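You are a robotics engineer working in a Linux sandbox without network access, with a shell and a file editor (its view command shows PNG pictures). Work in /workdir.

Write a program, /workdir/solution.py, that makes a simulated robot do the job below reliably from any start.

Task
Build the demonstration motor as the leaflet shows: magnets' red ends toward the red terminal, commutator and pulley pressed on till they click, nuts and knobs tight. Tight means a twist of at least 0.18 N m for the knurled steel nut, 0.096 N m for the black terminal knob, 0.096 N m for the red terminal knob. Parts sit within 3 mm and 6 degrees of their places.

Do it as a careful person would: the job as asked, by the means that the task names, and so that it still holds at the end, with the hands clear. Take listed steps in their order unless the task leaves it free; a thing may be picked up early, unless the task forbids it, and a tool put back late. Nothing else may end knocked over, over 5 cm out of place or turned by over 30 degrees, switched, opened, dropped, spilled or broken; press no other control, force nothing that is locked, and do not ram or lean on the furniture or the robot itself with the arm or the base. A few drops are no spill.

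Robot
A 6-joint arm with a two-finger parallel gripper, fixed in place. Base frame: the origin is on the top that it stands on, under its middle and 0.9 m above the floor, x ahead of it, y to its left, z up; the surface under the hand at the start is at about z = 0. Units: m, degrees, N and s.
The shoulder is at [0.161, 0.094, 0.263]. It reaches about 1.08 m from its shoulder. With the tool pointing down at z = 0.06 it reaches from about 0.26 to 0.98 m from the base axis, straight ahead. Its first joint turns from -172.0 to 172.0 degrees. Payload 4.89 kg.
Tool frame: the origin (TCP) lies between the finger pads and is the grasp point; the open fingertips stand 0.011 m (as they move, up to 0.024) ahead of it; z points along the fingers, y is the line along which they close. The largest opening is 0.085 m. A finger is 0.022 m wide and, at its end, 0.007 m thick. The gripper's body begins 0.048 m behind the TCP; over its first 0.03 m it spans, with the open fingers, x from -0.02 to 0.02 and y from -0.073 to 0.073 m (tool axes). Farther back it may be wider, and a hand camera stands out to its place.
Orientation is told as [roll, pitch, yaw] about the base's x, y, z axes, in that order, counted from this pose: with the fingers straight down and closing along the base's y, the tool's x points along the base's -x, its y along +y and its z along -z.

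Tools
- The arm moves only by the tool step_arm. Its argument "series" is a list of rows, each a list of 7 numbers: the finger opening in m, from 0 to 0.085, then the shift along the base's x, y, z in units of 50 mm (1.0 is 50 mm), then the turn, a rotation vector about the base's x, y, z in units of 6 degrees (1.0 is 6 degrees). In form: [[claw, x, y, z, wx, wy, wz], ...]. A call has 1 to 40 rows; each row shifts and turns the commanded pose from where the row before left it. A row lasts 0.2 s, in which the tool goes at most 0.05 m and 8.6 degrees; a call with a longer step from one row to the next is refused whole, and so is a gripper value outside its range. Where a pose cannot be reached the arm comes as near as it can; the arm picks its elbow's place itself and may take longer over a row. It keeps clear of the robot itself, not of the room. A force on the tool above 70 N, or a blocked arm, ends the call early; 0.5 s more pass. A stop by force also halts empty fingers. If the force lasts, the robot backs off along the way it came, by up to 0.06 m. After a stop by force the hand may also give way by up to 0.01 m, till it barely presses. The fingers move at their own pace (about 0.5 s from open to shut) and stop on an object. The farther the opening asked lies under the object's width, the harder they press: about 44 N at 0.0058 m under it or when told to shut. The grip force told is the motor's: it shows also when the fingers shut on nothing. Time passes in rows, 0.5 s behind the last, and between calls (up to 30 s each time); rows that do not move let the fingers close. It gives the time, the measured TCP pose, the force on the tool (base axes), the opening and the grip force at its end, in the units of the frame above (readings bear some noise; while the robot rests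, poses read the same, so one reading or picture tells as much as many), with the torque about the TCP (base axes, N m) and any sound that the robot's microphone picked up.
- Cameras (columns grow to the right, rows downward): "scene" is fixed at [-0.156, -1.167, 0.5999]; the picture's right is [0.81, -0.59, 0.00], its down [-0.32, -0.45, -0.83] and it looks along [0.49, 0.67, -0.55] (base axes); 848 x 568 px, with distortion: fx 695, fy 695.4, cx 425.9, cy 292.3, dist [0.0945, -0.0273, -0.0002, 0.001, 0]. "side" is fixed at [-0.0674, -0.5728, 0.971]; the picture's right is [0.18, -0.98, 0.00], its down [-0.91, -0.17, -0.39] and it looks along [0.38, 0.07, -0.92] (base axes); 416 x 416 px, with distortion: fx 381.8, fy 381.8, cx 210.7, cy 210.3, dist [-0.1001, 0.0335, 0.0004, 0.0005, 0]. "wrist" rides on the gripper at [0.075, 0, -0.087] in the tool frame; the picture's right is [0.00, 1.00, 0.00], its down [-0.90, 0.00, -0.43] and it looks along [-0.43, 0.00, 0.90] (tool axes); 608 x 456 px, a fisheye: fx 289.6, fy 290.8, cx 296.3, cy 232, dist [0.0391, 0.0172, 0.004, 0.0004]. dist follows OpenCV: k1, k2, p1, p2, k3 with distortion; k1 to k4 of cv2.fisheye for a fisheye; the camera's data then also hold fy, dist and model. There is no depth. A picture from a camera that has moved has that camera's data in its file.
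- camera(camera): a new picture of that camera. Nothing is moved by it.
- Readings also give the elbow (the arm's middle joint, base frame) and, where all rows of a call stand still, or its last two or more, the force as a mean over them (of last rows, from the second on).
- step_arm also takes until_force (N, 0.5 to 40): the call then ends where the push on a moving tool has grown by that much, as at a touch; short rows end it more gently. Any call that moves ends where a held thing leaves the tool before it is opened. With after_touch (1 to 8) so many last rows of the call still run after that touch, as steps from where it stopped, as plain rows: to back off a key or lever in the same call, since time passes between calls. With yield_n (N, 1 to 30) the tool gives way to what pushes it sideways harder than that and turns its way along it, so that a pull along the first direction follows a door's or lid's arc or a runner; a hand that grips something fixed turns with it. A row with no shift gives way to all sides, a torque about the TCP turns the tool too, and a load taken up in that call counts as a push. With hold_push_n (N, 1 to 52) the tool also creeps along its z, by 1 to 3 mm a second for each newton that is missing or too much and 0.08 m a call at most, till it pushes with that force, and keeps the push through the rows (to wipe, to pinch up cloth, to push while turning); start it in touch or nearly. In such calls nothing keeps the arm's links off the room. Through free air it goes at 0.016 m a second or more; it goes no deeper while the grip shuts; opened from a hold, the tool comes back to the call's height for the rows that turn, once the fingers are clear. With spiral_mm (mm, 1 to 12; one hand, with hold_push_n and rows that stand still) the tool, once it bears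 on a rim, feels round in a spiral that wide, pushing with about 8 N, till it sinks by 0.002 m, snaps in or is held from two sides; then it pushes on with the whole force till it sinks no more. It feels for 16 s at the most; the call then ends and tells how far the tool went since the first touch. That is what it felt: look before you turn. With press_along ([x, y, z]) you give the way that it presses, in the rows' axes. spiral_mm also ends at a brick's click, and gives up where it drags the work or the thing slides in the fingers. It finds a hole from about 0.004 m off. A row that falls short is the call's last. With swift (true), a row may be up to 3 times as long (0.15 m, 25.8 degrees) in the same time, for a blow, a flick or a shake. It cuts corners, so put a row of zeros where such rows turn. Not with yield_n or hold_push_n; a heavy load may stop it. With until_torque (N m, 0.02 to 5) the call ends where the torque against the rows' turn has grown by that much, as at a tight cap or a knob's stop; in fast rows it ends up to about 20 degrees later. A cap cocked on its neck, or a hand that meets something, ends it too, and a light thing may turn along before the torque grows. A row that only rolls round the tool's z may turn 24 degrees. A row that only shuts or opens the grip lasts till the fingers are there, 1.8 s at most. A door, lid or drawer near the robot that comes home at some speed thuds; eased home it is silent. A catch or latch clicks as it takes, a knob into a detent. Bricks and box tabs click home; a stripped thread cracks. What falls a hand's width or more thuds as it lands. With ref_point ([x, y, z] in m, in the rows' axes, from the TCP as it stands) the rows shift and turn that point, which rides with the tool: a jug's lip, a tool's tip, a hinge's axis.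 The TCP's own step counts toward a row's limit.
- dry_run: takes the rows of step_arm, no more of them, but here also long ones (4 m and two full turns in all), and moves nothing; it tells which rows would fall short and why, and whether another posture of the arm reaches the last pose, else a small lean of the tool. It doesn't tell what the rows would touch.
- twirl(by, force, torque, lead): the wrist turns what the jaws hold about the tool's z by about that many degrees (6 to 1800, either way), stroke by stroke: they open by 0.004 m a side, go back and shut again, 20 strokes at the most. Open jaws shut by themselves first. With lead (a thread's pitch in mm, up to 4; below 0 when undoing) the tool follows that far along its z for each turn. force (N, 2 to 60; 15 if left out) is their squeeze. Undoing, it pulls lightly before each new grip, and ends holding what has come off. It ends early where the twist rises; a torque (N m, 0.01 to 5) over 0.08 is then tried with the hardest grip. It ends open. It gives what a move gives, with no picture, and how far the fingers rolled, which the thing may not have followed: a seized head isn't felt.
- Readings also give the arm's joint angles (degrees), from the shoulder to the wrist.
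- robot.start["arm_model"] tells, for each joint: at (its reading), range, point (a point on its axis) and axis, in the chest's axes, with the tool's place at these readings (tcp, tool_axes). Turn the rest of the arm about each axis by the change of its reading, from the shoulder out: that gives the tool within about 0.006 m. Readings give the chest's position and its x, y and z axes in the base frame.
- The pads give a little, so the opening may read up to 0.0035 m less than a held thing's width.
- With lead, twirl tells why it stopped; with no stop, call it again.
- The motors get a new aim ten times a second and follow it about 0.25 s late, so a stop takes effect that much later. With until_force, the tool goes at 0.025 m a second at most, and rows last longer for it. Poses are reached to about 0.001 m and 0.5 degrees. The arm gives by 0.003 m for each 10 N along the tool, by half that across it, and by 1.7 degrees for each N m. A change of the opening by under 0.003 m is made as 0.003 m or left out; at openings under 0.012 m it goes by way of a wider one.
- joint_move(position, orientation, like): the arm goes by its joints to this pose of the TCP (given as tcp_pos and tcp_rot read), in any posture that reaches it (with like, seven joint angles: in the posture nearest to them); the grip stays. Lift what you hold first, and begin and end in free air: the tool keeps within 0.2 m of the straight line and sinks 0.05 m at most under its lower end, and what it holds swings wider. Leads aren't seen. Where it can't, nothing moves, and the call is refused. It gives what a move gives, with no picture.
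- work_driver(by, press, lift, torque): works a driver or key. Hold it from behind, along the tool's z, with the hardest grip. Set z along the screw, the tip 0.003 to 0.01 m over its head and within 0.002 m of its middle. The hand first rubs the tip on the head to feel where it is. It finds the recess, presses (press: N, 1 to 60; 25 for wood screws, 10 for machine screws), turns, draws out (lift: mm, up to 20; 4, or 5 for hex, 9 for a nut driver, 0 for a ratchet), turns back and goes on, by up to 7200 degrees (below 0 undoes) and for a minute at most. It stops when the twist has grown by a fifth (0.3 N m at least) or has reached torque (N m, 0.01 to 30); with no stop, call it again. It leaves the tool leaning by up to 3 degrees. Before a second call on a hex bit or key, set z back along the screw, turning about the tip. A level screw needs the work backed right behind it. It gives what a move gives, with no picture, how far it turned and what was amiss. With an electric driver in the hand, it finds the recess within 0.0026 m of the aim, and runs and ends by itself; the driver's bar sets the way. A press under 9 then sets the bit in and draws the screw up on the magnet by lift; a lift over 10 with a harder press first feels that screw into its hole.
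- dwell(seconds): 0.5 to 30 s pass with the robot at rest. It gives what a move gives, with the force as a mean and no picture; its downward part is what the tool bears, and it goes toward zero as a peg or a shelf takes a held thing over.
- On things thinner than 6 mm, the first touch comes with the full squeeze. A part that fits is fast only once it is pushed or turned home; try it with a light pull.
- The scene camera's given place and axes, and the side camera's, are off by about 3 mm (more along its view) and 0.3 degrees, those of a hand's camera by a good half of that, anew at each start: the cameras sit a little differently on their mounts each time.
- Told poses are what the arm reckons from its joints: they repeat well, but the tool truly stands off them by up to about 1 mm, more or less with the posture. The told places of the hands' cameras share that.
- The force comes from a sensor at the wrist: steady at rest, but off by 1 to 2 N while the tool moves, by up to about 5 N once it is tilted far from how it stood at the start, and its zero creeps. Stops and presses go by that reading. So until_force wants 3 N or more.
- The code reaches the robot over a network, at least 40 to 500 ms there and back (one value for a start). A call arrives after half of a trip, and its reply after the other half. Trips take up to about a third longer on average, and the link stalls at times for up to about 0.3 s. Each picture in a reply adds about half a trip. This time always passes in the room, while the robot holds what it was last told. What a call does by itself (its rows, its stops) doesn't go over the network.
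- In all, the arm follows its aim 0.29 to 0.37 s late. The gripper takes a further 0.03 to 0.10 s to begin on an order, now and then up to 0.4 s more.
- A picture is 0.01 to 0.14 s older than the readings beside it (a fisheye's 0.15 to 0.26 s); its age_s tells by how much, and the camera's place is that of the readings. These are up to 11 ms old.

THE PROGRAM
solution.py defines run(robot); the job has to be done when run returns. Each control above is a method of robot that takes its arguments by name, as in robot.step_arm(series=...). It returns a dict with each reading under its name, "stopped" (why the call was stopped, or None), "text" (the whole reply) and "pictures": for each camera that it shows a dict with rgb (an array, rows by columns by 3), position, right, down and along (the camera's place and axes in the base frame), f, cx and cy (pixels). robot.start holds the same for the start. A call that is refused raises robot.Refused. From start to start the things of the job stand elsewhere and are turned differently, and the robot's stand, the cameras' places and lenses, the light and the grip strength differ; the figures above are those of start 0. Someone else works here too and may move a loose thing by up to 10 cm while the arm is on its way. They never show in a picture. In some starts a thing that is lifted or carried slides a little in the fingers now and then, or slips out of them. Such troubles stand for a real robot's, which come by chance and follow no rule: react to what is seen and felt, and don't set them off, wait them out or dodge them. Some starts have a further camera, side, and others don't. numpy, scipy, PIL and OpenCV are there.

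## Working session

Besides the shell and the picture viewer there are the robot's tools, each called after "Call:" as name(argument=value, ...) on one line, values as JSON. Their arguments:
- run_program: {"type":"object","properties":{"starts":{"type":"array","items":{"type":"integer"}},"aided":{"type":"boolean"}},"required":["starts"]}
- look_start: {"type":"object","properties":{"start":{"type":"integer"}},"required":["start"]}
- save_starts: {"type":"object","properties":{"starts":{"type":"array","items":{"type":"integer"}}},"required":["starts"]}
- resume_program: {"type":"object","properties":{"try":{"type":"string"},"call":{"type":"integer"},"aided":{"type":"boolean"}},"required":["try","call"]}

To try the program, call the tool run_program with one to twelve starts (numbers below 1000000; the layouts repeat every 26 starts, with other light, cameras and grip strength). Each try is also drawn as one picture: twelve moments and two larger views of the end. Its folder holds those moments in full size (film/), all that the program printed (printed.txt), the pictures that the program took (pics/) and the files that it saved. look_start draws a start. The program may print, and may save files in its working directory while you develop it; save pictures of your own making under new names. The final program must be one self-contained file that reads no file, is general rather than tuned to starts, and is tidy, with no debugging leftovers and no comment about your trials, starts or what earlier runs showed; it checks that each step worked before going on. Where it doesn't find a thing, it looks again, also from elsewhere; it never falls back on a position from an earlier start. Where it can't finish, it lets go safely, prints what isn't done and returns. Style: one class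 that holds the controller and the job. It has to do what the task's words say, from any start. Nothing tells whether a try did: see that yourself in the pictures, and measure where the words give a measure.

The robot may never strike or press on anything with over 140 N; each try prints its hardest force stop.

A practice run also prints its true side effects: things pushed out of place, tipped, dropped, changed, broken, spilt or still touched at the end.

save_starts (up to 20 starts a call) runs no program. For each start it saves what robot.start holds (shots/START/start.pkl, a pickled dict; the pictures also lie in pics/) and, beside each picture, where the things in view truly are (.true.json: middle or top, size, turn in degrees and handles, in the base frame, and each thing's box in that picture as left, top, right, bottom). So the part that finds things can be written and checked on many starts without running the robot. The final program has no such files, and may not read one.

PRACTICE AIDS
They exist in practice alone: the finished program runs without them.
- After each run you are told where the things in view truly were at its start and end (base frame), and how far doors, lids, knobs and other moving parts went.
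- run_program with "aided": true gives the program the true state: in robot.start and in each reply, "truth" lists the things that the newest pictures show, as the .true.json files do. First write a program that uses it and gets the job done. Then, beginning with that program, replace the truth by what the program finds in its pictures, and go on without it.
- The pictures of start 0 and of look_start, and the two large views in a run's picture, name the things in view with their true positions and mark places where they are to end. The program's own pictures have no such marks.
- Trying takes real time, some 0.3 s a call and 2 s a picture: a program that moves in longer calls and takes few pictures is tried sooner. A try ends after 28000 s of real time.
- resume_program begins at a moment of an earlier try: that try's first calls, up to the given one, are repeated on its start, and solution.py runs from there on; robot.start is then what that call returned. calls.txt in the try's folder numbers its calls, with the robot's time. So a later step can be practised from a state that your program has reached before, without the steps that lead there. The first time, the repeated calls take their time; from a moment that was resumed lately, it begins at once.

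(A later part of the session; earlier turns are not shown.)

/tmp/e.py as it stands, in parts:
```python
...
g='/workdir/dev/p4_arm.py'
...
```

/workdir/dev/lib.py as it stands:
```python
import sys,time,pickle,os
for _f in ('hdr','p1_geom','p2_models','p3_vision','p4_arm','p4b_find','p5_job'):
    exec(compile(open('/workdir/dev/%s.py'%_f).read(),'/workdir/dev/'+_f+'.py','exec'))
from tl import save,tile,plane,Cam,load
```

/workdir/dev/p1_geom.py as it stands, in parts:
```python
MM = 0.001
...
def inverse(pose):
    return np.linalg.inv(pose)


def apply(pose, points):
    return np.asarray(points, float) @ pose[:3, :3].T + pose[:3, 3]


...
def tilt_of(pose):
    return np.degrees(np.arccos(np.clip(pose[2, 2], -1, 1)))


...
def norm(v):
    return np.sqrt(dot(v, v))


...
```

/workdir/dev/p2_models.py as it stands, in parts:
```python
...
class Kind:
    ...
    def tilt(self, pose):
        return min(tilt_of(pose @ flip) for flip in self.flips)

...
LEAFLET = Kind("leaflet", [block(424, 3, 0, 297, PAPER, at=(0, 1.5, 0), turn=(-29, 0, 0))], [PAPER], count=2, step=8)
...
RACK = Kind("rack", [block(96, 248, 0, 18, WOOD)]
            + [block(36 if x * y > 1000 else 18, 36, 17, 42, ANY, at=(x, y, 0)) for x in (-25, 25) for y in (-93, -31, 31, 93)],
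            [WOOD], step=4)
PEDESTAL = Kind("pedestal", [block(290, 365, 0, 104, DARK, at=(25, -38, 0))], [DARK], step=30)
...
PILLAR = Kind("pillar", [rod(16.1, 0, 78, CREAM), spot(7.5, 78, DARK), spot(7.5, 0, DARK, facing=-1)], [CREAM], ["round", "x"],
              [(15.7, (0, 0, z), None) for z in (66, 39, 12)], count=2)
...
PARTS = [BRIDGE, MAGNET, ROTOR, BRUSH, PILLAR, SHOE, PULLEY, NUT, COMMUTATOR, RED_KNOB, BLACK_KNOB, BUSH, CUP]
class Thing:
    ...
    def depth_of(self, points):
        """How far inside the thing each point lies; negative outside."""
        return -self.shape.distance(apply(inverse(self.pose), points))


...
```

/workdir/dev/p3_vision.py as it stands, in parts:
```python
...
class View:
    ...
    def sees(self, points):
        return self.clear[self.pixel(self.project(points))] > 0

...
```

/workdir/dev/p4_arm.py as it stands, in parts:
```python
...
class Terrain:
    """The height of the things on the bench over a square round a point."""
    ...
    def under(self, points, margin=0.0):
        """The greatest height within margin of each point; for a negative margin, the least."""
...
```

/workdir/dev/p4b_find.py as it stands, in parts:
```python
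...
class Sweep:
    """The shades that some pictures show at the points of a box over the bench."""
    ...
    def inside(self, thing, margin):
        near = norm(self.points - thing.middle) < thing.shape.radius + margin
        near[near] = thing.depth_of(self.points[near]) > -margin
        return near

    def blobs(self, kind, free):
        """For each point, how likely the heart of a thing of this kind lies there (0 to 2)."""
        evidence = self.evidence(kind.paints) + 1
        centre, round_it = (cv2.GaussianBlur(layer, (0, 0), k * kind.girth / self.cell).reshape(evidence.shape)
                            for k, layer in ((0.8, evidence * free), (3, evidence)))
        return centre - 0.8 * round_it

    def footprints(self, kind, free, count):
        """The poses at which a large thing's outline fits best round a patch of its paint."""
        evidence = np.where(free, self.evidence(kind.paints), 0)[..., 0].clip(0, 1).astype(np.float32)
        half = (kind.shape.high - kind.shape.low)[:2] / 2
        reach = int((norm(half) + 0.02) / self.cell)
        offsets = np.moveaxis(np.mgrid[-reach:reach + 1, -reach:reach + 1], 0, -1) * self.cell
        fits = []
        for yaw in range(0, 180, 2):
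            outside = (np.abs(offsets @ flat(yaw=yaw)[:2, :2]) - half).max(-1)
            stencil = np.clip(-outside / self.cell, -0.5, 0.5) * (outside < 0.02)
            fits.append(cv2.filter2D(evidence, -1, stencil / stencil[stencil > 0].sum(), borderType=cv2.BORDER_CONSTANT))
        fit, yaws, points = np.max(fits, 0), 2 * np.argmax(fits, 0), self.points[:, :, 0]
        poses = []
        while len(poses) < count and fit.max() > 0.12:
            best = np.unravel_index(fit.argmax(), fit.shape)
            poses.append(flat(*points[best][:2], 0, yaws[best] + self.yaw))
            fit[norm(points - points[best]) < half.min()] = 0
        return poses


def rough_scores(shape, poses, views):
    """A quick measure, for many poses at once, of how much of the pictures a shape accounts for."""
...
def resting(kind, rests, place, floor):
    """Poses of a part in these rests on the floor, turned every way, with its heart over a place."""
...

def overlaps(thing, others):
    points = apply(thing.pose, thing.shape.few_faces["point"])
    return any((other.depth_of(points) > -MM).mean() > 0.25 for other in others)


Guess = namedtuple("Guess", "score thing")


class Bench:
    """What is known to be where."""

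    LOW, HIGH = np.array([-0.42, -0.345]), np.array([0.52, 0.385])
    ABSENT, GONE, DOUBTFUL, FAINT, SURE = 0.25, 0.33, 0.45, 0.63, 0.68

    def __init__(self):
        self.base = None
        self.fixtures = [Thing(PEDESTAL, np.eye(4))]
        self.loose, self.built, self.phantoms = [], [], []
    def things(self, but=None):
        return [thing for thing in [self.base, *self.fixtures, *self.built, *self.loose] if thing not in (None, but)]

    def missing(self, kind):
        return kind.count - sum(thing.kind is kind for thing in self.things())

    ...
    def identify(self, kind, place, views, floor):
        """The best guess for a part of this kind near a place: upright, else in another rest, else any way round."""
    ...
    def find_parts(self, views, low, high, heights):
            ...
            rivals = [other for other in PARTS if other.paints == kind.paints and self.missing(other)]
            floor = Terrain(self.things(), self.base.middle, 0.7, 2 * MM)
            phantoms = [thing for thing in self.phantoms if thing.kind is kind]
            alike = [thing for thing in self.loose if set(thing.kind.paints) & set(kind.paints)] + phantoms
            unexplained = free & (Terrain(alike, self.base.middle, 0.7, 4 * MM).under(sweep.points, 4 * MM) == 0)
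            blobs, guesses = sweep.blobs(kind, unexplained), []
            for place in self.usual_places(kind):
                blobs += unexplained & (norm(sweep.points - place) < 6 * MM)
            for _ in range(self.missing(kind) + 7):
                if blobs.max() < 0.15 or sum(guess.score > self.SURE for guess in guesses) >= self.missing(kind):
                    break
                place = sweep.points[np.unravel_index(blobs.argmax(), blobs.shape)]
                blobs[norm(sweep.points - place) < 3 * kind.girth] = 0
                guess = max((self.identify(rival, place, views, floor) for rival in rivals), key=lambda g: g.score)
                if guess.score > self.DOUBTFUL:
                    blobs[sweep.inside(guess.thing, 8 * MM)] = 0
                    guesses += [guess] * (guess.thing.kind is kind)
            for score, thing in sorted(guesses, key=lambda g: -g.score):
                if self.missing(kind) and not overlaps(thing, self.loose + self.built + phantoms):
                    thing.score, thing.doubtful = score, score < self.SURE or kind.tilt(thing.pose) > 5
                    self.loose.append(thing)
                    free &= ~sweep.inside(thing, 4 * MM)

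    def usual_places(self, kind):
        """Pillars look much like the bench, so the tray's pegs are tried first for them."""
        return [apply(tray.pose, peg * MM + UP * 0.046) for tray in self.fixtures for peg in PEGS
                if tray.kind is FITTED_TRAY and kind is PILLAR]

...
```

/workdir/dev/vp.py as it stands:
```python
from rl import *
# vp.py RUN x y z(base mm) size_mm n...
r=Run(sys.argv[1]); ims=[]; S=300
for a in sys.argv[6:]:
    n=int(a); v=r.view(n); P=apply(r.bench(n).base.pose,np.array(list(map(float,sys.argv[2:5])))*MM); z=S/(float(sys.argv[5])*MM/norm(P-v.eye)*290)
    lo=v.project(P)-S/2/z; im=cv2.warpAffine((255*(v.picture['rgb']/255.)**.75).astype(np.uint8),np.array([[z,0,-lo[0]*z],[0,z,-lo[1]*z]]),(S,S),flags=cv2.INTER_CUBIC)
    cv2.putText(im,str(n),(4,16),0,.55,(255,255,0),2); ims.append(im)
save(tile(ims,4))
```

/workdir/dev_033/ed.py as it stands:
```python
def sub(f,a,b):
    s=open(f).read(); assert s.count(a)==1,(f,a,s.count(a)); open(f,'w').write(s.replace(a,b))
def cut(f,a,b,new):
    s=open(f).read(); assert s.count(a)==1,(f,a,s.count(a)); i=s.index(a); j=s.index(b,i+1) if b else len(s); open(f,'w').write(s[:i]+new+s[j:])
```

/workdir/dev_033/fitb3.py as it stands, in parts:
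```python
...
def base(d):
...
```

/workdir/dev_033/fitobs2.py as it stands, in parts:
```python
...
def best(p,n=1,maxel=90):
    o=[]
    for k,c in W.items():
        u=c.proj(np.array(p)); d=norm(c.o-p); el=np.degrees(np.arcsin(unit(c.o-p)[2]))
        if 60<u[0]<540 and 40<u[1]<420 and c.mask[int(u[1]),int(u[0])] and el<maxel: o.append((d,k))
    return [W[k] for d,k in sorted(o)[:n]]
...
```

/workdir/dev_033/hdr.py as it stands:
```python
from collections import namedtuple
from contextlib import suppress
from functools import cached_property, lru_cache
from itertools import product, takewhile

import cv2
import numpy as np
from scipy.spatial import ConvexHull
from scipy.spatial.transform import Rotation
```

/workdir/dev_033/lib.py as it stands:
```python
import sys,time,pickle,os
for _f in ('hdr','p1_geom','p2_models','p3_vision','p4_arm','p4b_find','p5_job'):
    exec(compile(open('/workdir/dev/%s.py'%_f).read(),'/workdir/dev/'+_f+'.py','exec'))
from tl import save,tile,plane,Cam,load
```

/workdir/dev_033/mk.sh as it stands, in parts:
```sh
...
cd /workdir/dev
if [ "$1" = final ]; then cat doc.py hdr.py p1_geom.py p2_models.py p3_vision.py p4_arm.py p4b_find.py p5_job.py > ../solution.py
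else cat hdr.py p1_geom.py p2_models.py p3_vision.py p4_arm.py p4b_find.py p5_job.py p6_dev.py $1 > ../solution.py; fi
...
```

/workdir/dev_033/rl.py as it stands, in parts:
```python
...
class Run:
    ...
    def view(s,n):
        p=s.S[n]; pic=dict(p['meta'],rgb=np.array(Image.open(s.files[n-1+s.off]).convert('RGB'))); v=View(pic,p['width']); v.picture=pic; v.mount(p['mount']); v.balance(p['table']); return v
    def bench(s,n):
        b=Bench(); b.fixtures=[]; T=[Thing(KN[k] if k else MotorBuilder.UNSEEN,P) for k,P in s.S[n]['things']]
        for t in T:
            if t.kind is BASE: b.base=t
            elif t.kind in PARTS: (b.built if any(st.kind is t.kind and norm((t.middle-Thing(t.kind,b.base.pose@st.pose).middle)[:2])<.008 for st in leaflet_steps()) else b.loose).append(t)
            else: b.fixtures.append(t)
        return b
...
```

```bash
cd /workdir/dev; cat t25.py; cat t26.py; grep -n "==" ../runs/034_start20/log.txt | tail -14;  grep -n "==" ../runs/034_start7/log.txt | tail -14
```

```text
from rl import *
old=Bench.identify; G=[]
def ident(B,kind,place,views,floor):
    g=old(B,kind,place,views,floor); G.append((kind,place,g)); return g
Bench.identify=ident
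def redo(run,ns,kind,at=None,reach=.15,top=.05):
    r=Run(run); b=r.bench(ns[-1]); V=[r.view(n) for n in ns]; b.loose=[t for t in b.loose if t.kind is not kind or tilt_of(t.pose)<3]; G.clear()
    lo,hi=(b.LOW,b.HIGH) if at is None else (np.array(at)-reach,np.array(at)+reach)
    t0=time.time(); b.find_parts(V,lo,hi,np.arange(0.008,top,0.009)); I=inverse(b.base.pose)
    print(run,ns[0],'tries',[(*(apply(I,p)*1000).round().astype(int).tolist(),round(float(g.score),2)) for k,p,g in G if k is kind],'\n   ->',[((apply(I,t.middle)*1000).round(),'tilt %.0f'%tilt_of(t.pose),'%.2f'%t.score) for t in b.loose if t.kind is kind],'%.0fs'%(time.time()-t0),flush=True)
if __name__=='__main__':
    R=lambda a,n:list(range(a,a+n))
    redo('034_start7',R(225,4),PILLAR,(.137,.127)); redo('034_start7',R(243,4),PILLAR,(.115,.157),.03)
    for a in (234,251,260,269): redo('034_start7',R(a,9),PILLAR)
    redo('034_start20',R(173,4),PILLAR,(.057,-.017),top=.16)
    for a in (185,194,203): redo('034_start20',R(a,9),PILLAR)
from rl import *
ims=[]
for run,a,n in (('034_start20',185,9),('034_start20',173,4),('034_start7',251,9)):
    r=Run(run); b=r.bench(a); V=[r.view(k) for k in range(a,a+n)]
    s=Sweep(V,b.base.pose,(-.35,-.25),(.35,.25),4*MM,np.arange(.008,.05,.009)); e=s.evidence([CREAM])[...,1]; bl=s.blobs(PILLAR,True)[...,1]
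    for x in ((e+1)/2,bl/1.0+.2): ims.append(cv2.resize(cv2.cvtColor((x.T[::-1].clip(0,1)*255).astype(np.uint8),cv2.COLOR_GRAY2RGB),None,fx=3.5,fy=3.5,interpolation=cv2.INTER_NEAREST))
save(tile(ims,2)); print(PILLAR.girth)
611:== t994 [2089 s real, cpu 309] no way found to take the brush holder to its place
625:== t1014 [2132 s real, cpu 318] pushing the brush holder into the open
630:== t1034 [2159 s real, cpu 319] no way found to take the brush holder to its place
631:== t1034 [2159 s real, cpu 319] FAILED second brush holder
640:== t1055 [2199 s real, cpu 324] DROP first pillar row 12/14 at [  0.3  52.1 180.4]
669:== t1093 [2311 s real, cpu 356] first pillar: done
677:== t1125 [2336 s real, cpu 358] DROP second pillar row 9/16 at [ 56.7 -16.9 147.5]
790:== t1325 [2726 s real, cpu 438] no pillar was found
857:== t1456 [2977 s real, cpu 476] no pillar was found
921:== t1588 [3197 s real, cpu 512] no pillar was found
983:== t1721 [3435 s real, cpu 552] no pillar was found
1048:== t1859 [3666 s real, cpu 596] no pillar was found
1110:== t1997 [3882 s real, cpu 637] no pillar was found
1111:== t1997 [3882 s real, cpu 637] FAILED second pillar
820:== t1245 [2496 s real, cpu 213] no way found to take the brush holder to its place
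834:== t1259 [2527 s real, cpu 223] pushing the brush holder into the open
840:== t1280 [2554 s real, cpu 223] no way found to take the brush holder to its place
841:== t1280 [2554 s real, cpu 223] FAILED second brush holder
851:== t1304 [2603 s real, cpu 234] DROP first pillar row 3/14 at [137.2 127.3  83.4]
884:== t1350 [2705 s real, cpu 243] first pillar: done
970:== t1516 [3010 s real, cpu 293] no pillar was found
1055:== t1680 [3273 s real, cpu 333] no pillar was found
1157:== t1902 [3657 s real, cpu 408] no pillar was found
1260:== t2136 [4017 s real, cpu 490] no pillar was found
1345:== t2316 [4308 s real, cpu 546] no pillar was found
1449:== t2534 [4672 s real, cpu 611] no pillar was found
1536:== t2704 [4947 s real, cpu 658] no pillar was found
1537:== t2704 [4947 s real, cpu 658] FAILED second pillar
```

```bash
cd /workdir/dev; cat > t30.py <<'E'
from rl import *
def rank(run,ns,kind,true,at=None,reach=.15,top=.05):
    r=Run(run); b=r.bench(ns[-1]); V=[r.view(n) for n in ns]; b.loose=[t for t in b.loose if t.kind is not kind or tilt_of(t.pose)<3]
    lo,hi=(b.LOW,b.HIGH) if at is None else (np.array(at)-reach,np.array(at)+reach); self=b; t0=time.time()
    sweep = Sweep(V, self.base.pose, np.maximum(lo, self.LOW), np.minimum(hi, self.HIGH), 4 * MM, np.arange(0.008,top,0.009))
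    decor = [thing for thing in self.fixtures if thing.kind in (RACK, LEAFLET, PEDESTAL)]
    free = Terrain(decor, self.base.middle, 0.7, 4 * MM).under(sweep.points, 4 * MM) == 0
    for thing in self.things(): free &= ~sweep.inside(thing, -3 * MM if thing.kind not in PARTS else 4 * MM)
    floor = Terrain(self.things(), self.base.middle, 0.7, 2 * MM); blobs=sweep.blobs(kind,free); out=[]; I=inverse(b.base.pose)
    for k in range(80):
        place = sweep.points[np.unravel_index(blobs.argmax(), blobs.shape)]; bl=blobs.max()
        blobs[norm(sweep.points - place) < 3 * kind.girth] = 0
        near=sorted(V,key=lambda v:-(v.sees(place)/norm(place-v.eye)))[:3]
        poses=resting(kind,kind.rests,place,floor)
        if not len(poses): continue
        s=rough_scores(kind.shape,poses,near); out.append((s.max(),k,bl,apply(I,place)*1000,norm((apply(I,place)*1000-true)[:2])<40))
    out.sort(key=lambda o:-o[0])
    print(run,ns[0],'%.1fs'%(time.time()-t0),'top %.2f'%out[0][0],[(i,o[1],'%.2f'%o[0],'%.2f'%o[2],o[3].round().tolist()) for i,o in enumerate(out) if o[4]][:3])
R=lambda a,n:list(range(a,a+n))
rank('034_start20',R(173,4),PILLAR,(167,50,17),(.057,-.017),top=.16)
for a in (185,194,203): rank('034_start20',R(a,9),PILLAR,(167,50,17))
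rank('034_start7',R(225,4),PILLAR,(115,157,8),(.137,.127))
for a in (234,251,260,269): rank('034_start7',R(a,9),PILLAR,(115,157,8))
E
python3 t30.py; python3 vp.py 034_start20 167 50 17 160 173 174 175 176 188 189 190 197
```

```text
034_start20 173 1.4s top 1.19 [(0, 10, '1.19', '0.74', [155.0, 77.0, 35.0]), (4, 26, '1.08', '0.68', [151.0, 57.0, 35.0]), (5, 13, '1.06', '0.72', [143.0, 69.0, 53.0])]
034_start20 185 1.3s top 0.92 [(6, 17, '0.78', '0.72', [156.0, 79.0, 26.0]), (13, 10, '0.73', '0.74', [148.0, 63.0, 44.0]), (28, 16, '0.58', '0.73', [164.0, 15.0, 17.0])]
034_start20 194 1.3s top 0.85 [(1, 79, '0.84', '0.62', [160.0, 59.0, 17.0]), (3, 23, '0.82', '0.70', [156.0, 43.0, 26.0]), (11, 12, '0.73', '0.73', [152.0, 27.0, 35.0])]
034_start20 203 1.3s top 1.09 [(12, 65, '0.79', '0.66', [156.0, 51.0, 26.0]), (20, 46, '0.70', '0.69', [156.0, 67.0, 35.0]), (28, 40, '0.67', '0.69', [164.0, 15.0, 17.0])]
034_start7 225 0.7s top 0.91 [(0, 50, '0.91', '0.42', [127.0, 157.0, 44.0]), (1, 12, '0.91', '0.61', [119.0, 149.0, 8.0]), (2, 19, '0.86', '0.55', [131.0, 161.0, 8.0])]
034_start7 234 1.2s top 1.00 [(0, 53, '1.00', '0.57', [116.0, 151.0, 35.0]), (1, 7, '0.87', '0.70', [124.0, 163.0, 17.0]), (2, 10, '0.83', '0.69', [108.0, 139.0, 8.0])]
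034_start7 251 1.2s top 1.06 [(0, 33, '1.06', '0.65', [120.0, 151.0, 8.0]), (1, 28, '0.84', '0.68', [132.0, 163.0, 8.0]), (4, 4, '0.70', '0.78', [108.0, 139.0, 8.0])]
034_start7 260 1.3s top 1.01 [(1, 65, '0.97', '0.57', [116.0, 147.0, 26.0]), (6, 60, '0.88', '0.58', [108.0, 143.0, 8.0]), (12, 39, '0.80', '0.61', [124.0, 163.0, 8.0])]
034_start7 269 1.2s top 1.24 [(0, 15, '1.24', '0.68', [120.0, 155.0, 17.0]), (1, 8, '1.02', '0.72', [112.0, 143.0, 8.0]), (2, 4, '0.87', '0.76', [136.0, 175.0, 17.0])]
```

View /tmp/v.png

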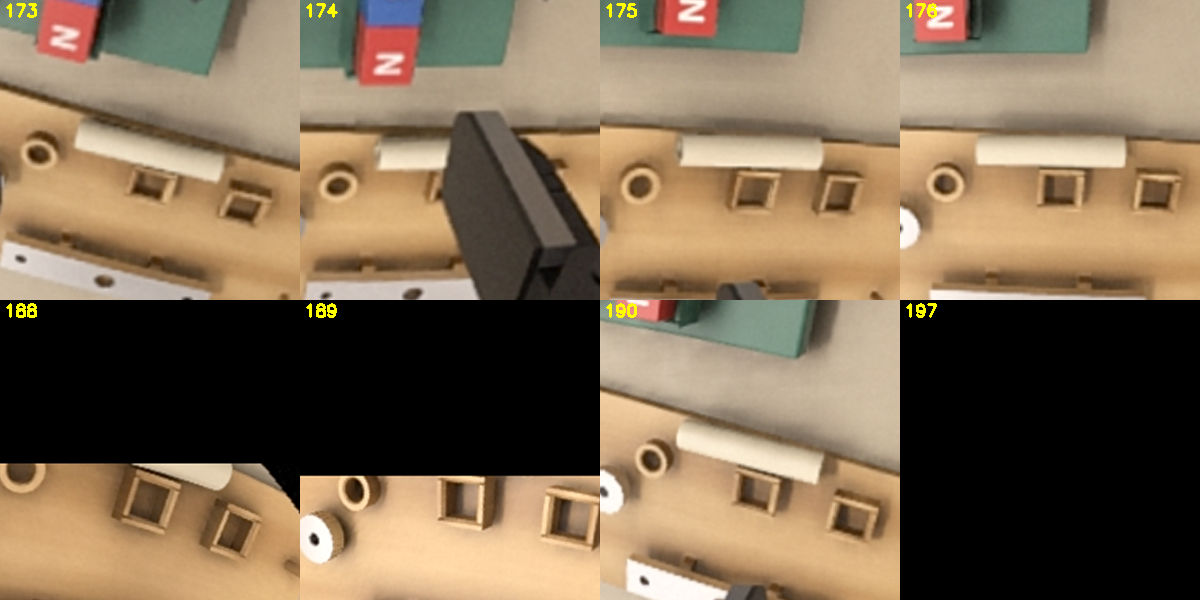

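```bash
cd /workdir/dev; python3 - <<'E'
from ed import *
sub('hdr.py','from itertools import product, takewhile','from itertools import islice, product, takewhile')
sub('p4b_find.py','''            for _ in range(self.missing(kind) + 7):
                if blobs.max() < 0.15 or sum(guess.score > self.SURE for guess in guesses) >= self.missing(kind):
                    break
                place = sweep.points[np.unravel_index(blobs.argmax(), blobs.shape)]
                blobs[norm(sweep.points - place) < 3 * kind.girth] = 0
                guess = max((self.identify(rival, place, views, floor) for rival in rivals), key=lambda g: g.score)
                if guess.score > self.DOUBTFUL:
                    blobs[sweep.inside(guess.thing, 8 * MM)] = 0
                    guesses += [guess] * (guess.thing.kind is kind)
''','''            for place in self.likely_places(kind, sweep.peaks(blobs, 3 * kind.girth), views, floor):
                guess = max((self.identify(rival, place, views, floor) for rival in rivals), key=lambda g: g.score)
                if guess.score > self.DOUBTFUL:
                    blobs[sweep.inside(guess.thing, 8 * MM)] = 0
                    guesses += [guess] * (guess.thing.kind is kind)
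                sure = [guess.thing for guess in guesses if guess.score > self.SURE]
                if sum(not overlaps(thing, sure[:k]) for k, thing in enumerate(sure)) >= self.missing(kind):
                    break
''')
sub('p4b_find.py','''    def usual_places(self, kind):''','''    def likely_places(self, kind, peaks, views, floor):
        """The plainest patches of a kind's paint; then, of the next, those that a part at rest would account for best."""
        def promise(place):
            near = sorted(views, key=lambda view: -(view.sees(place) / norm(place - view.eye)))[:3]
            poses = resting(kind, kind.rests, place, floor)
            return rough_scores(kind.shape, poses, near).max() if len(poses) else -1

        yield from islice(peaks, self.missing(kind) + 7)
        yield from sorted(islice(peaks, 80), key=promise, reverse=True)[:6]

    def usual_places(self, kind):''')
sub('p4b_find.py','''    def footprints(self, kind, free, count):''','''    def peaks(self, blobs, apart):
        """The points where the blobs are strongest. Each is rubbed out as it is given."""
        while blobs.max() > 0.15:
            place = self.points[np.unravel_index(blobs.argmax(), blobs.shape)]
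            blobs[norm(self.points - place) < apart] = 0
            yield place

    def footprints(self, kind, free, count):''')
E
sed -i 's/print(run,ns\[0\],.tries.,.*for k,p,g in G if k is kind\],/print(run,ns[0],len(G),/' t25.py; (python3 t25.py > /tmp/a.txt 2>&1 &  python3 tall.py 28 31 33 35 39 41 > /tmp/b.txt 2>&1; wait); cat /tmp/a.txt /tmp/b.txt | cut -c1-260
```

```text
034_start7 225 2 
   -> [(array([257., 156.,  48.]), 'tilt 0', '1.00')] 2s
034_start7 243 1 
   -> [(array([124., 149.,   8.]), 'tilt 90', '0.80')] 2s
034_start7 234 6 
   -> [(array([124., 149.,   7.]), 'tilt 90', '0.76')] 7s
034_start7 251 6 
   -> [(array([124., 149.,   8.]), 'tilt 90', '0.77')] 6s
034_start7 260 5 
   -> [(array([123., 148.,   9.]), 'tilt 90', '0.77')] 3s
034_start7 269 3 
   -> [(array([124., 149.,   8.]), 'tilt 90', '0.77')] 3s
034_start20 173 14 
   -> [(array([167.,  50.,  18.]), 'tilt 90', '0.70')] 20s
034_start20 185 14 
   -> [] 20s
034_start20 194 14 
   -> [(array([167.,  50.,  18.]), 'tilt 90', '0.63')] 20s
034_start20 203 14 
   -> [] 20s
28 [('tray', -212.0, 35.0, 0.0), ('tray w', 221.0, 22.0, -1.3), ('rack', -378.0, 30.0, -179.9), ('leafle', 2.0, 208.0, 0.1), ('leafle', -616.0, 209.0, -0.2)]
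   28s idge 0.89, gnet 0.86, gnet 0.83, otor 0.82, lder 0.71, lder 0.71, llar 0.70, llar 0.70, shoe 0.79, shoe 0.73, lley 0.74 t0,  nut 0.76,  nut 0.71, ator 0.62, knob 0.83 t0, knob 0.76, bush 0.80,  cup 0.74,   [] rej []
31 [('tray', -226.0, 28.0, 1.2), ('tray w', 212.0, 35.0, -0.2), ('rack', -379.0, 30.0, -0.1), ('leafle', 2.0, 208.0, -0.0), ('leafle', -617.0, 209.0, -0.4)]
   19s idge 0.87, gnet 0.89, gnet 0.88, otor 0.79, lder 0.74, lder 0.74, llar 0.71, llar 0.69, shoe 0.86, shoe 0.78, lley 0.82 t0,  nut 0.88,  nut 0.86, ator 0.74, knob 0.80 t0, knob 0.79, bush 0.77,  cup 0.80,   [] rej []
33 [('tray', -223.0, 19.0, -1.9), ('tray w', 217.0, 41.0, -3.9), ('rack', -379.0, 30.0, -0.1), ('leafle', -615.0, 209.0, -0.1), ('leafle', 11.0, 208.0, 0.0)]
   24s idge 0.93, gnet 0.93, gnet 0.92, otor 0.88, lder 0.84, lder 0.79, llar 0.81, llar 0.79, shoe 0.83, shoe 0.80, lley 0.77 t0,  nut 0.87,  nut 0.86, ator 0.72, knob 0.90 t0, knob 0.82, bush 0.85,  cup 0.82,   [] rej []
35 [('tray', -212.0, 35.0, -0.0), ('tray w', 239.0, 30.0, 1.0), ('rack', -379.0, 30.0, 180.0), ('leafle', -12.0, 208.0, 0.1), ('leafle', -618.0, 209.0, -0.2)]
   18s idge 0.93, gnet 0.91, gnet 0.89, otor 0.85, lder 0.83, lder 0.83, llar 0.82, llar 0.81, shoe 0.92, shoe 0.81, lley 0.69 t49,  nut 0.90,  nut 0.84, ator 0.69, knob 0.90 t0, knob 0.85, bush 0.86,  cup 0.86,   [] rej []
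39 [('tray', -198.0, 41.0, 1.0), ('tray w', 212.0, 35.0, -0.1), ('rack', -378.0, 30.0, 180.0), ('leafle', -616.0, 209.0, -0.3), ('leafle', 11.0, 208.0, -0.0)]
   21s idge 0.92, gnet 0.91, gnet 0.89, otor 0.84, lder 0.80, lder 0.79, llar 0.77, llar 0.77, shoe 0.88, shoe 0.84, lley 0.71 t49,  nut 0.88,  nut 0.86, ator 0.61, knob 0.86 t0, knob 0.76, bush 0.84,  cup 0.85,   [] rej []
41 [('tray', -226.0, 30.0, 4.5), ('tray w', 231.0, -3.0, 0.7), ('rack', -378.0, 30.0, 179.9), ('leafle', 28.0, 203.0, 0.8), ('leafle', -616.0, 209.0, -0.5)]
   32s idge 0.88, gnet 0.90, gnet 0.88, otor 0.86, lder 0.83, lder 0.80, llar 0.79, llar 0.79, shoe 0.85, shoe 0.84, lley 0.76 t0,  nut 0.83,  nut 0.51, ator 0.70, knob 0.88 t0, knob 0.84, bush 0.73,  cup 0.77,   [] rej [(' nut', 0.43)]
```

```bash
cd /workdir/dev; python3 - <<'E'
from ed import *
sub('p4b_find.py','''                    guesses += [guess] * (guess.thing.kind is kind)
                sure = [guess.thing for guess in guesses if guess.score > self.SURE]
                if sum(not overlaps(thing, sure[:k]) for k, thing in enumerate(sure)) >= self.missing(kind):
                    break
            for score, thing in sorted(guesses, key=lambda g: -g.score):
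                if self.missing(kind) and not overlaps(thing, self.loose + self.built + phantoms):
                    thing.score, thing.doubtful = score, score < self.SURE or kind.tilt(thing.pose) > 5
                    self.loose.append(thing)
                    free &= ~sweep.inside(thing, 4 * MM)
''','''                    if guess.thing.kind is kind:
                        guesses = distinct([*guesses, guess], self.loose + self.built + phantoms)
                if sum(guess.score > self.SURE for guess in guesses) >= self.missing(kind):
                    break
            for score, thing in guesses[:self.missing(kind)]:
                thing.score, thing.doubtful = score, score < self.SURE or kind.tilt(thing.pose) > 5
                self.loose.append(thing)
                free &= ~sweep.inside(thing, 4 * MM)
''')
sub('p4b_find.py','''def overlaps(thing, others):
    points = apply(thing.pose, thing.shape.few_faces["point"])
    return any((other.depth_of(points) > -MM).mean() > 0.25 for other in others)


Guess = namedtuple("Guess", "score thing")
''','''Guess = namedtuple("Guess", "score thing")


def distinct(guesses, known):
    """The guesses, best first, less those that overlap a better one or a known thing."""
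    kept = []
    for guess in sorted(guesses, key=lambda g: -g.score):
        points = apply(guess.thing.pose, guess.thing.shape.few_faces["point"])
        if all((other.depth_of(points) > -MM).mean() <= 0.25 for other in known + [g.thing for g in kept]):
            kept.append(guess)
    return kept
''')
E
grep -n "overlaps" *.py | grep -v "_old\|_bak" ; (python3 t25.py > /tmp/a.txt 2>&1 ; python3 t17.py >> /tmp/a.txt 2>&1 ) &  python3 tall.py 41 45 46 48 49 50 28 31 > /tmp/b.txt 2>&1; wait; cat /tmp/a.txt  | cut -c1-260; grep -v "^[0-9]" /tmp/b.txt | cut -c1-260
```

```text
tall.py:18:    rej=[g for g in G if g.thing and g.thing not in b.loose and g.score>.4 and not overlaps(g.thing,b.loose)]
tp.py:15:    rej=[g for g in DEBUG if g.thing and g.thing not in b.loose and g.score>.4 and not b.overlaps(g.thing)]
034_start7 225 3 
   -> [(array([257., 156.,  48.]), 'tilt 0', '1.00'), (array([123., 149.,   8.]), 'tilt 90', '0.76')] 3s
034_start7 243 1 
   -> [(array([124., 149.,   8.]), 'tilt 90', '0.80')] 2s
034_start7 234 6 
   -> [(array([124., 149.,   7.]), 'tilt 90', '0.76')] 6s
034_start7 251 6 
   -> [(array([124., 149.,   8.]), 'tilt 90', '0.77')] 6s
034_start7 260 5 
   -> [(array([123., 148.,   9.]), 'tilt 90', '0.77')] 3s
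034_start7 269 3 
   -> [(array([124., 149.,   8.]), 'tilt 90', '0.77')] 3s
034_start20 173 14 
   -> [(array([167.,  50.,  18.]), 'tilt 90', '0.70')] 18s
034_start20 185 14 
   -> [] 17s
034_start20 194 14 
   -> [(array([167.,  50.,  18.]), 'tilt 90', '0.63')] 18s
034_start20 203 14 
   -> [] 19s
Traceback (most recent call last):
  File "/workdir/dev/tall.py", line 18, in <module>
    rej=[g for g in G if g.thing and g.thing not in b.loose and g.score>.4 and not overlaps(g.thing,b.loose)]
                                                                                   ^^^^^^^^
NameError: name 'overlaps' is not defined
```

```bash
cd /workdir/dev; sed -i 's/not overlaps(g.thing,b.loose)/distinct([g],b.loose)/' tall.py; cat t17.py | head -20; python3 tall.py 41 45 46 48 > /tmp/a.txt 2>&1 &  python3 tall.py 49 50 28 31 > /tmp/b.txt 2>&1; wait; cat /tmp/a.txt /tmp/b.txt | grep -v "^[0-9]" | cut -c1-260
```

```text
from rl import *
old=Bench.identify; G=[]
def ident(B,kind,place,views,floor):
    g=old(B,kind,place,views,floor); G.append((kind,place,g)); return g
Bench.identify=ident
ob=Sweep.blobs; BL={}
def blobs(s,kind,free):
    r=ob(s,kind,free); BL[kind]=(s,r.copy()); return r
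Sweep.blobs=blobs
for name in sys.argv[1:]:
    r=Run(name); b=r.bench(16); V=[r.view(n) for n in range(1,16)]; G.clear()
    for v in V: v.mount(r.S[16]['mount'])
    b.loose=[]; b.find_parts(V,b.LOW,b.HIGH,np.arange(0.008, 0.05, 0.009)); out=[]
    for t in b.loose:
        L=[g for g in G if g[0] is t.kind]; i=[k for k,g in enumerate(L) if g[2].thing is t][0]; s,bl=BL[t.kind]; v=bl[norm(s.points-L[i][1])<.001].max()
        if i>=t.kind.count or v<.45 or t.score<.66: out.append('%s try%d blob%.2f sc%.2f t%.0f'%(t.kind.name[-5:],i,v,t.score,t.kind.tilt(t.pose)))
    print(name,out,'missing',[k.name for k in PARTS if b.missing(k)],flush=True)
   36s idge 0.88, gnet 0.90, gnet 0.88, otor 0.86, lder 0.83, lder 0.80, llar 0.79, llar 0.79, shoe 0.85, shoe 0.84, lley 0.76 t0,  nut 0.83,  nut 0.51, ator 0.70, knob 0.88 t0, knob 0.84, bush 0.73,  cup 0.77,   [] rej [(' nut', 0.43)]
   24s idge 0.92, gnet 0.92, gnet 0.89, otor 0.85, lder 0.83, lder 0.81, llar 0.81, llar 0.79, shoe 0.82, shoe 0.77, lley 0.64 t52,  nut 0.83,  nut 0.82, ator 0.69, knob 0.88 t0, knob 0.80, bush 0.83,  cup 0.86,   [] rej []
   25s idge 0.83, gnet 0.90, gnet 0.89, otor 0.79, lder 0.78, lder 0.78, llar 0.78, llar 0.72, shoe 0.87, shoe 0.72, lley 0.84 t0,  nut 0.82,  nut 0.82, ator 0.65, knob 0.87 t0, knob 0.80, bush 0.80,  cup 0.75,   [] rej []
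   25s idge 0.83, gnet 0.86, gnet 0.81, otor 0.76, lder 0.73, lder 0.69, llar 0.76, llar 0.71, shoe 0.79, shoe 0.78, lley 0.78 t0,  nut 0.78,  nut 0.74, ator 0.67, knob 0.77 t0, knob 0.77, bush 0.71,  cup 0.74,   [] rej [('ator', 0.46)]
   27s idge 0.88, gnet 0.91, gnet 0.88, otor 0.87, lder 0.83, lder 0.74, llar 0.81, llar 0.76, shoe 0.87, shoe 0.86, lley 0.68 t55,  nut 0.90,  nut 0.86, ator 0.77, knob 0.87 t0, knob 0.82, bush 0.74,  cup 0.86,   [] rej []
   20s idge 0.88, gnet 0.93, gnet 0.87, otor 0.82, lder 0.83, lder 0.78, llar 0.78, llar 0.78, shoe 0.89, shoe 0.82, lley 0.82 t0,  nut 0.89,  nut 0.85, ator 0.69, knob 0.88 t0, knob 0.80, bush 0.85,  cup 0.83,   [] rej []
   29s idge 0.89, gnet 0.86, gnet 0.83, otor 0.82, lder 0.71, lder 0.71, llar 0.70, llar 0.70, shoe 0.79, shoe 0.73, lley 0.74 t0,  nut 0.76,  nut 0.71, ator 0.62, knob 0.83 t0, knob 0.76, bush 0.80,  cup 0.74,   [] rej []
   20s idge 0.87, gnet 0.89, gnet 0.88, otor 0.79, lder 0.74, lder 0.74, llar 0.71, llar 0.69, shoe 0.86, shoe 0.78, lley 0.82 t0,  nut 0.88,  nut 0.86, ator 0.74, knob 0.80 t0, knob 0.79, bush 0.77,  cup 0.80,   [] rej []
```

```bash
cd /workdir/dev; cat t19.py; echo ------; cat t23.py; ls -d ../runs/*start15* ../runs/*start41*; ls ../shots/15 ../shots/41 2>/dev/null
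```

```text
from tp import *
KN={k.name:k for k in PARTS}
class R: pass
S=41
b,V=bench(S); b.loose=[Thing(KN[n],p) for n,p in pickle.load(open('/tmp/loose%d.pkl'%S,'rb'))]
r=R(); r.start=pickle.load(open('/workdir/shots/%d/start.pkl'%(S%26),'rb')); M=MotorBuilder(r); M.bench=b
for st in M.steps[:12]:
    b.loose.remove(next(p for p in b.loose if p.kind is st.kind)); M.record(st)
part=next(p for p in b.loose if p.kind is BUSH)
if __name__=='__main__':
    print(apply(inverse(b.base.pose),part.middle)*1000, tilt_of(part.pose))
    g=grasps_of(BUSH); tools=part.pose@g.tool; P=Posture(tools); backed=tools@M.BACK_OFF
    lee=np.minimum(P.leeway,Posture(shifted(backed,UP*.03)).leeway); ov=M.overview(but=part); ter=Terrain(b.things(but=part),part.middle)
    ok=(lean_of(tools)<80)&(lee>.002); print(len(tools),ok.sum(),(ok&ov.clears(P)).sum())
    idx=np.flatnonzero(ok&(g.width>.019)); pr=np.vstack(hand_probes(24))
    leaf=[t for t in b.fixtures if t.kind is LEAFLET][0]
    res=[]
    for i in idx:
        p=apply(tools[i],pr); d=-leaf.depth_of(p).max(); res.append((d,p[:,2].min(),ter.headroom(tools[i][None],pr,0)[0],lean_of(tools[i]),yaw_of(inverse(b.base.pose)@tools[i]),lee[i],ov.clears(Posture(tools[i]))))
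    for x in sorted(res,key=lambda x:-min(x[2],.01)-x[0]*.01)[:25]: print(np.array(x)*[1000,1000,1000,1,1,1000,1])
    t0=time.time(); p=M.nudge_plan(part); print(p and (p[0],lean_of(p[1]),b.base.pose[:3,:3].T@(p[2]-p[1])[:3,3]*1000),time.time()-t0)
------
from t19 import *
B=b.base.pose; g=grasps_of(BUSH)
print('column',apply(inverse(B),Posture.SHOULDER)*1000, 'bush',apply(inverse(B),part.middle)*1000)
for dy in range(10,-101,-10):
    row=''
    for dx in range(-30,51,10):
        P=shifted(part.pose,B[:3,:3]@[dx*MM,dy*MM,0]); c=M.rate(part,[P],g.tool,g.width,M.PICK_GAPS,70)[0][0]+g.cost
        row+='%5.0f'%c.min() if np.isfinite(c.min()) else '    .'
    print('%4d'%dy,row)
others, itself = Terrain(b.things(but=part), part.middle), Terrain([part], part.middle, 0.14); overview=M.overview(but=part); dice=np.random.default_rng(0)
for a in range(225,361,15):
  for opening,side in ((0,0),(.07,1),(.07,-1)):
    way=B[:3,:3]@flat(yaw=a)[:3,0]; tools=pushes(part,way,opening,side,dice,100000); n=[]
    for share in (0,.5,1):
        st=way*.03*share; posture=Posture(shifted(tools,st)); tools=tools[(posture.leeway>.002)&overview.clears(posture)]; n.append(len(tools))
        for terrain,offset in product([others] if share else [others,itself],(np.eye(4),M.BACK_OFF)):
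            tools=tools[terrain.room(shifted(tools,st)@offset,[opening],1)>0]; n.append(len(tools))
    tools = tools[itself.headroom(shifted(tools, way * 0.012), hand_probes(round(opening / MM))[0], 0) < -2 * MM]
    print(a,opening,side,n,len(tools),[int(x) for x in lean_of(tools[:5])])
../runs/008_start41
../runs/031_start15
../runs/033_start15
../shots/15:
pics
start.pkl
```

Call:
look_start(start=15)

```text
time: 0.0
tcp_pos: [0.5134, -0.2783, 0.335]
tcp_rot: [0.0, 0.1, 0.0]
force: [0.0, 0.0, 0.0]
torque: [0.0, 0.0, 0.0]
width: 0.0851
grasp_force: 0.1
joint angles: [-46.1, 5.2, 0.0, 100.9, 106.1, 90.0, -46.1]
elbow: [0.0919, -0.023, 0.6859]
chest position: [0.0001, -0.0001, 0.2631]
chest axes: [[1.0, 0.0, 0.0], [0.0, 1.0, 0.0], [0.0, 0.0, 1.0]]
pictures: runs/035_start15/pics/000_scene.png, runs/035_start15/pics/000_wrist.png, runs/035_start15/pics/000_side.png
```

View /workdir/runs/035_start15/pics/000_scene.png

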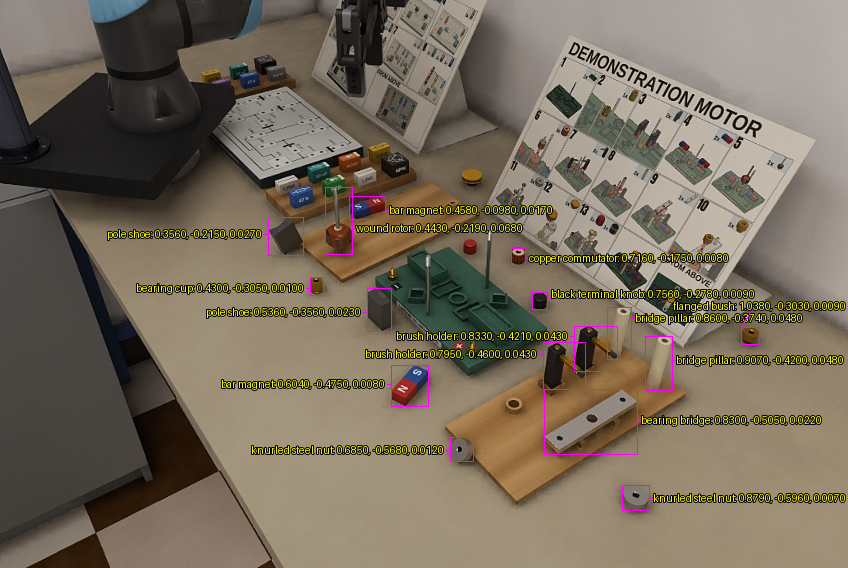

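```bash
cd /workdir/dev; python3 t19.py; python3 t23.py 2>&1 | head -14; python3 vp.py 033_start15 272 288 9 300 1 2 3 10 11 12 13 14
```

```text
[273.13 288.54   8.92] 0.0
16632 633 84
[  -0.82  -15.56  -87.56   60.   -110.18   12.27    0.  ]
[ -1.09   7.84 -87.56  60.    69.82  12.27   0.  ]
[  -1.3   -12.59  -89.66   60.   -110.18   10.97    0.  ]
[ -1.33  10.81 -89.66  60.    69.82  10.97   0.  ]
[  -1.     -5.89  -91.41   52.5  -110.18   17.25    0.  ]
[ -1.1    0.15 -91.41  52.5   69.82  17.25   0.  ]
[ -0.56   8.08 -92.18  52.5   69.82  14.55   0.  ]
[  -0.88    2.05  -92.18   52.5  -110.18   14.55    0.  ]
[  -0.81   -2.53  -92.95   52.5  -110.18   15.27    0.  ]
[ -0.94   3.51 -92.95  52.5   69.82  15.27   0.  ]
[ -1.3   10.65 -94.65  52.5   69.82  12.79   0.  ]
[  -1.37    4.61  -94.65   52.5  -110.18   12.79    0.  ]
[  -0.96  -24.22  -94.96   60.   -110.18   13.7     0.  ]
[ -1.21  -0.82 -94.96  60.    69.82  13.7    0.  ]
[ -1.34   2.29 -95.73  52.5   69.82  13.97   0.  ]
[  -1.35   -3.75  -95.73   52.5  -110.18   13.97    0.  ]
[  -1.34  -20.39  -96.89   60.   -110.18   12.3     0.  ]
[ -1.41   3.01 -96.89  60.    69.82  12.3    0.  ]
[ -0.71   1.01 -97.3   60.    69.82   9.49   0.  ]
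[  -1.21  -22.39  -97.3    60.   -110.18    9.49    0.  ]
[ -1.13   4.19 -97.41  45.    69.82  11.21   1.  ]
[  -1.46    4.19  -97.41   45.   -110.18   11.21    1.  ]
[  -1.3     2.78  -97.7    37.5  -110.18    4.36    1.  ]
[ -1.5    2.78 -97.7   37.5   69.82   4.36   1.  ]
[  -1.2     8.43  -98.01   45.   -110.18    9.85    1.  ]
None 1.5130276679992676
column [-632.52 -188.92  263.  ] bush [273.13 288.54   8.92]
  10     .    .    .    .    .    .    .    .    .
   0     .    .    .    .    .    .    .    .    .
 -10     .    .    .    .    .    .    .    .    .
 -20     .    .    .    .    .    .    .    .    .
 -30     .    .    .    .    .    .    .    .    .
 -40     .    .    .    .    .    .    .    .    .
 -50     .    .    .   18   12   23   11   11   12
 -60     .    .    .   12   10    9    8    7    8
 -70     .    .    .    9    6    6    6    6    6
 -80     .    .   16    7    4    5    5    5    5
 -90     8    9    7    5    4    4    4    5    5
-100     4    4    4    3    4    4    4    4    4
225 0 0 [714, 0, 0, 0, 0, 0, 0, 0, 0, 0, 0] 0 []Traceback (most recent call last):
  File "/workdir/dev/vp.py", line 5, in <module>
    n=int(a); v=r.view(n); P=apply(r.bench(n).base.pose,np.array(list(map(float,sys.argv[2:5])))*MM); z=S/(float(sys.argv[5])*MM/norm(P-v.eye)*290)
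                                   ^^^^^^^^^^^^^^^^^^^^
AttributeError: 'NoneType' object has no attribute 'pose'
```

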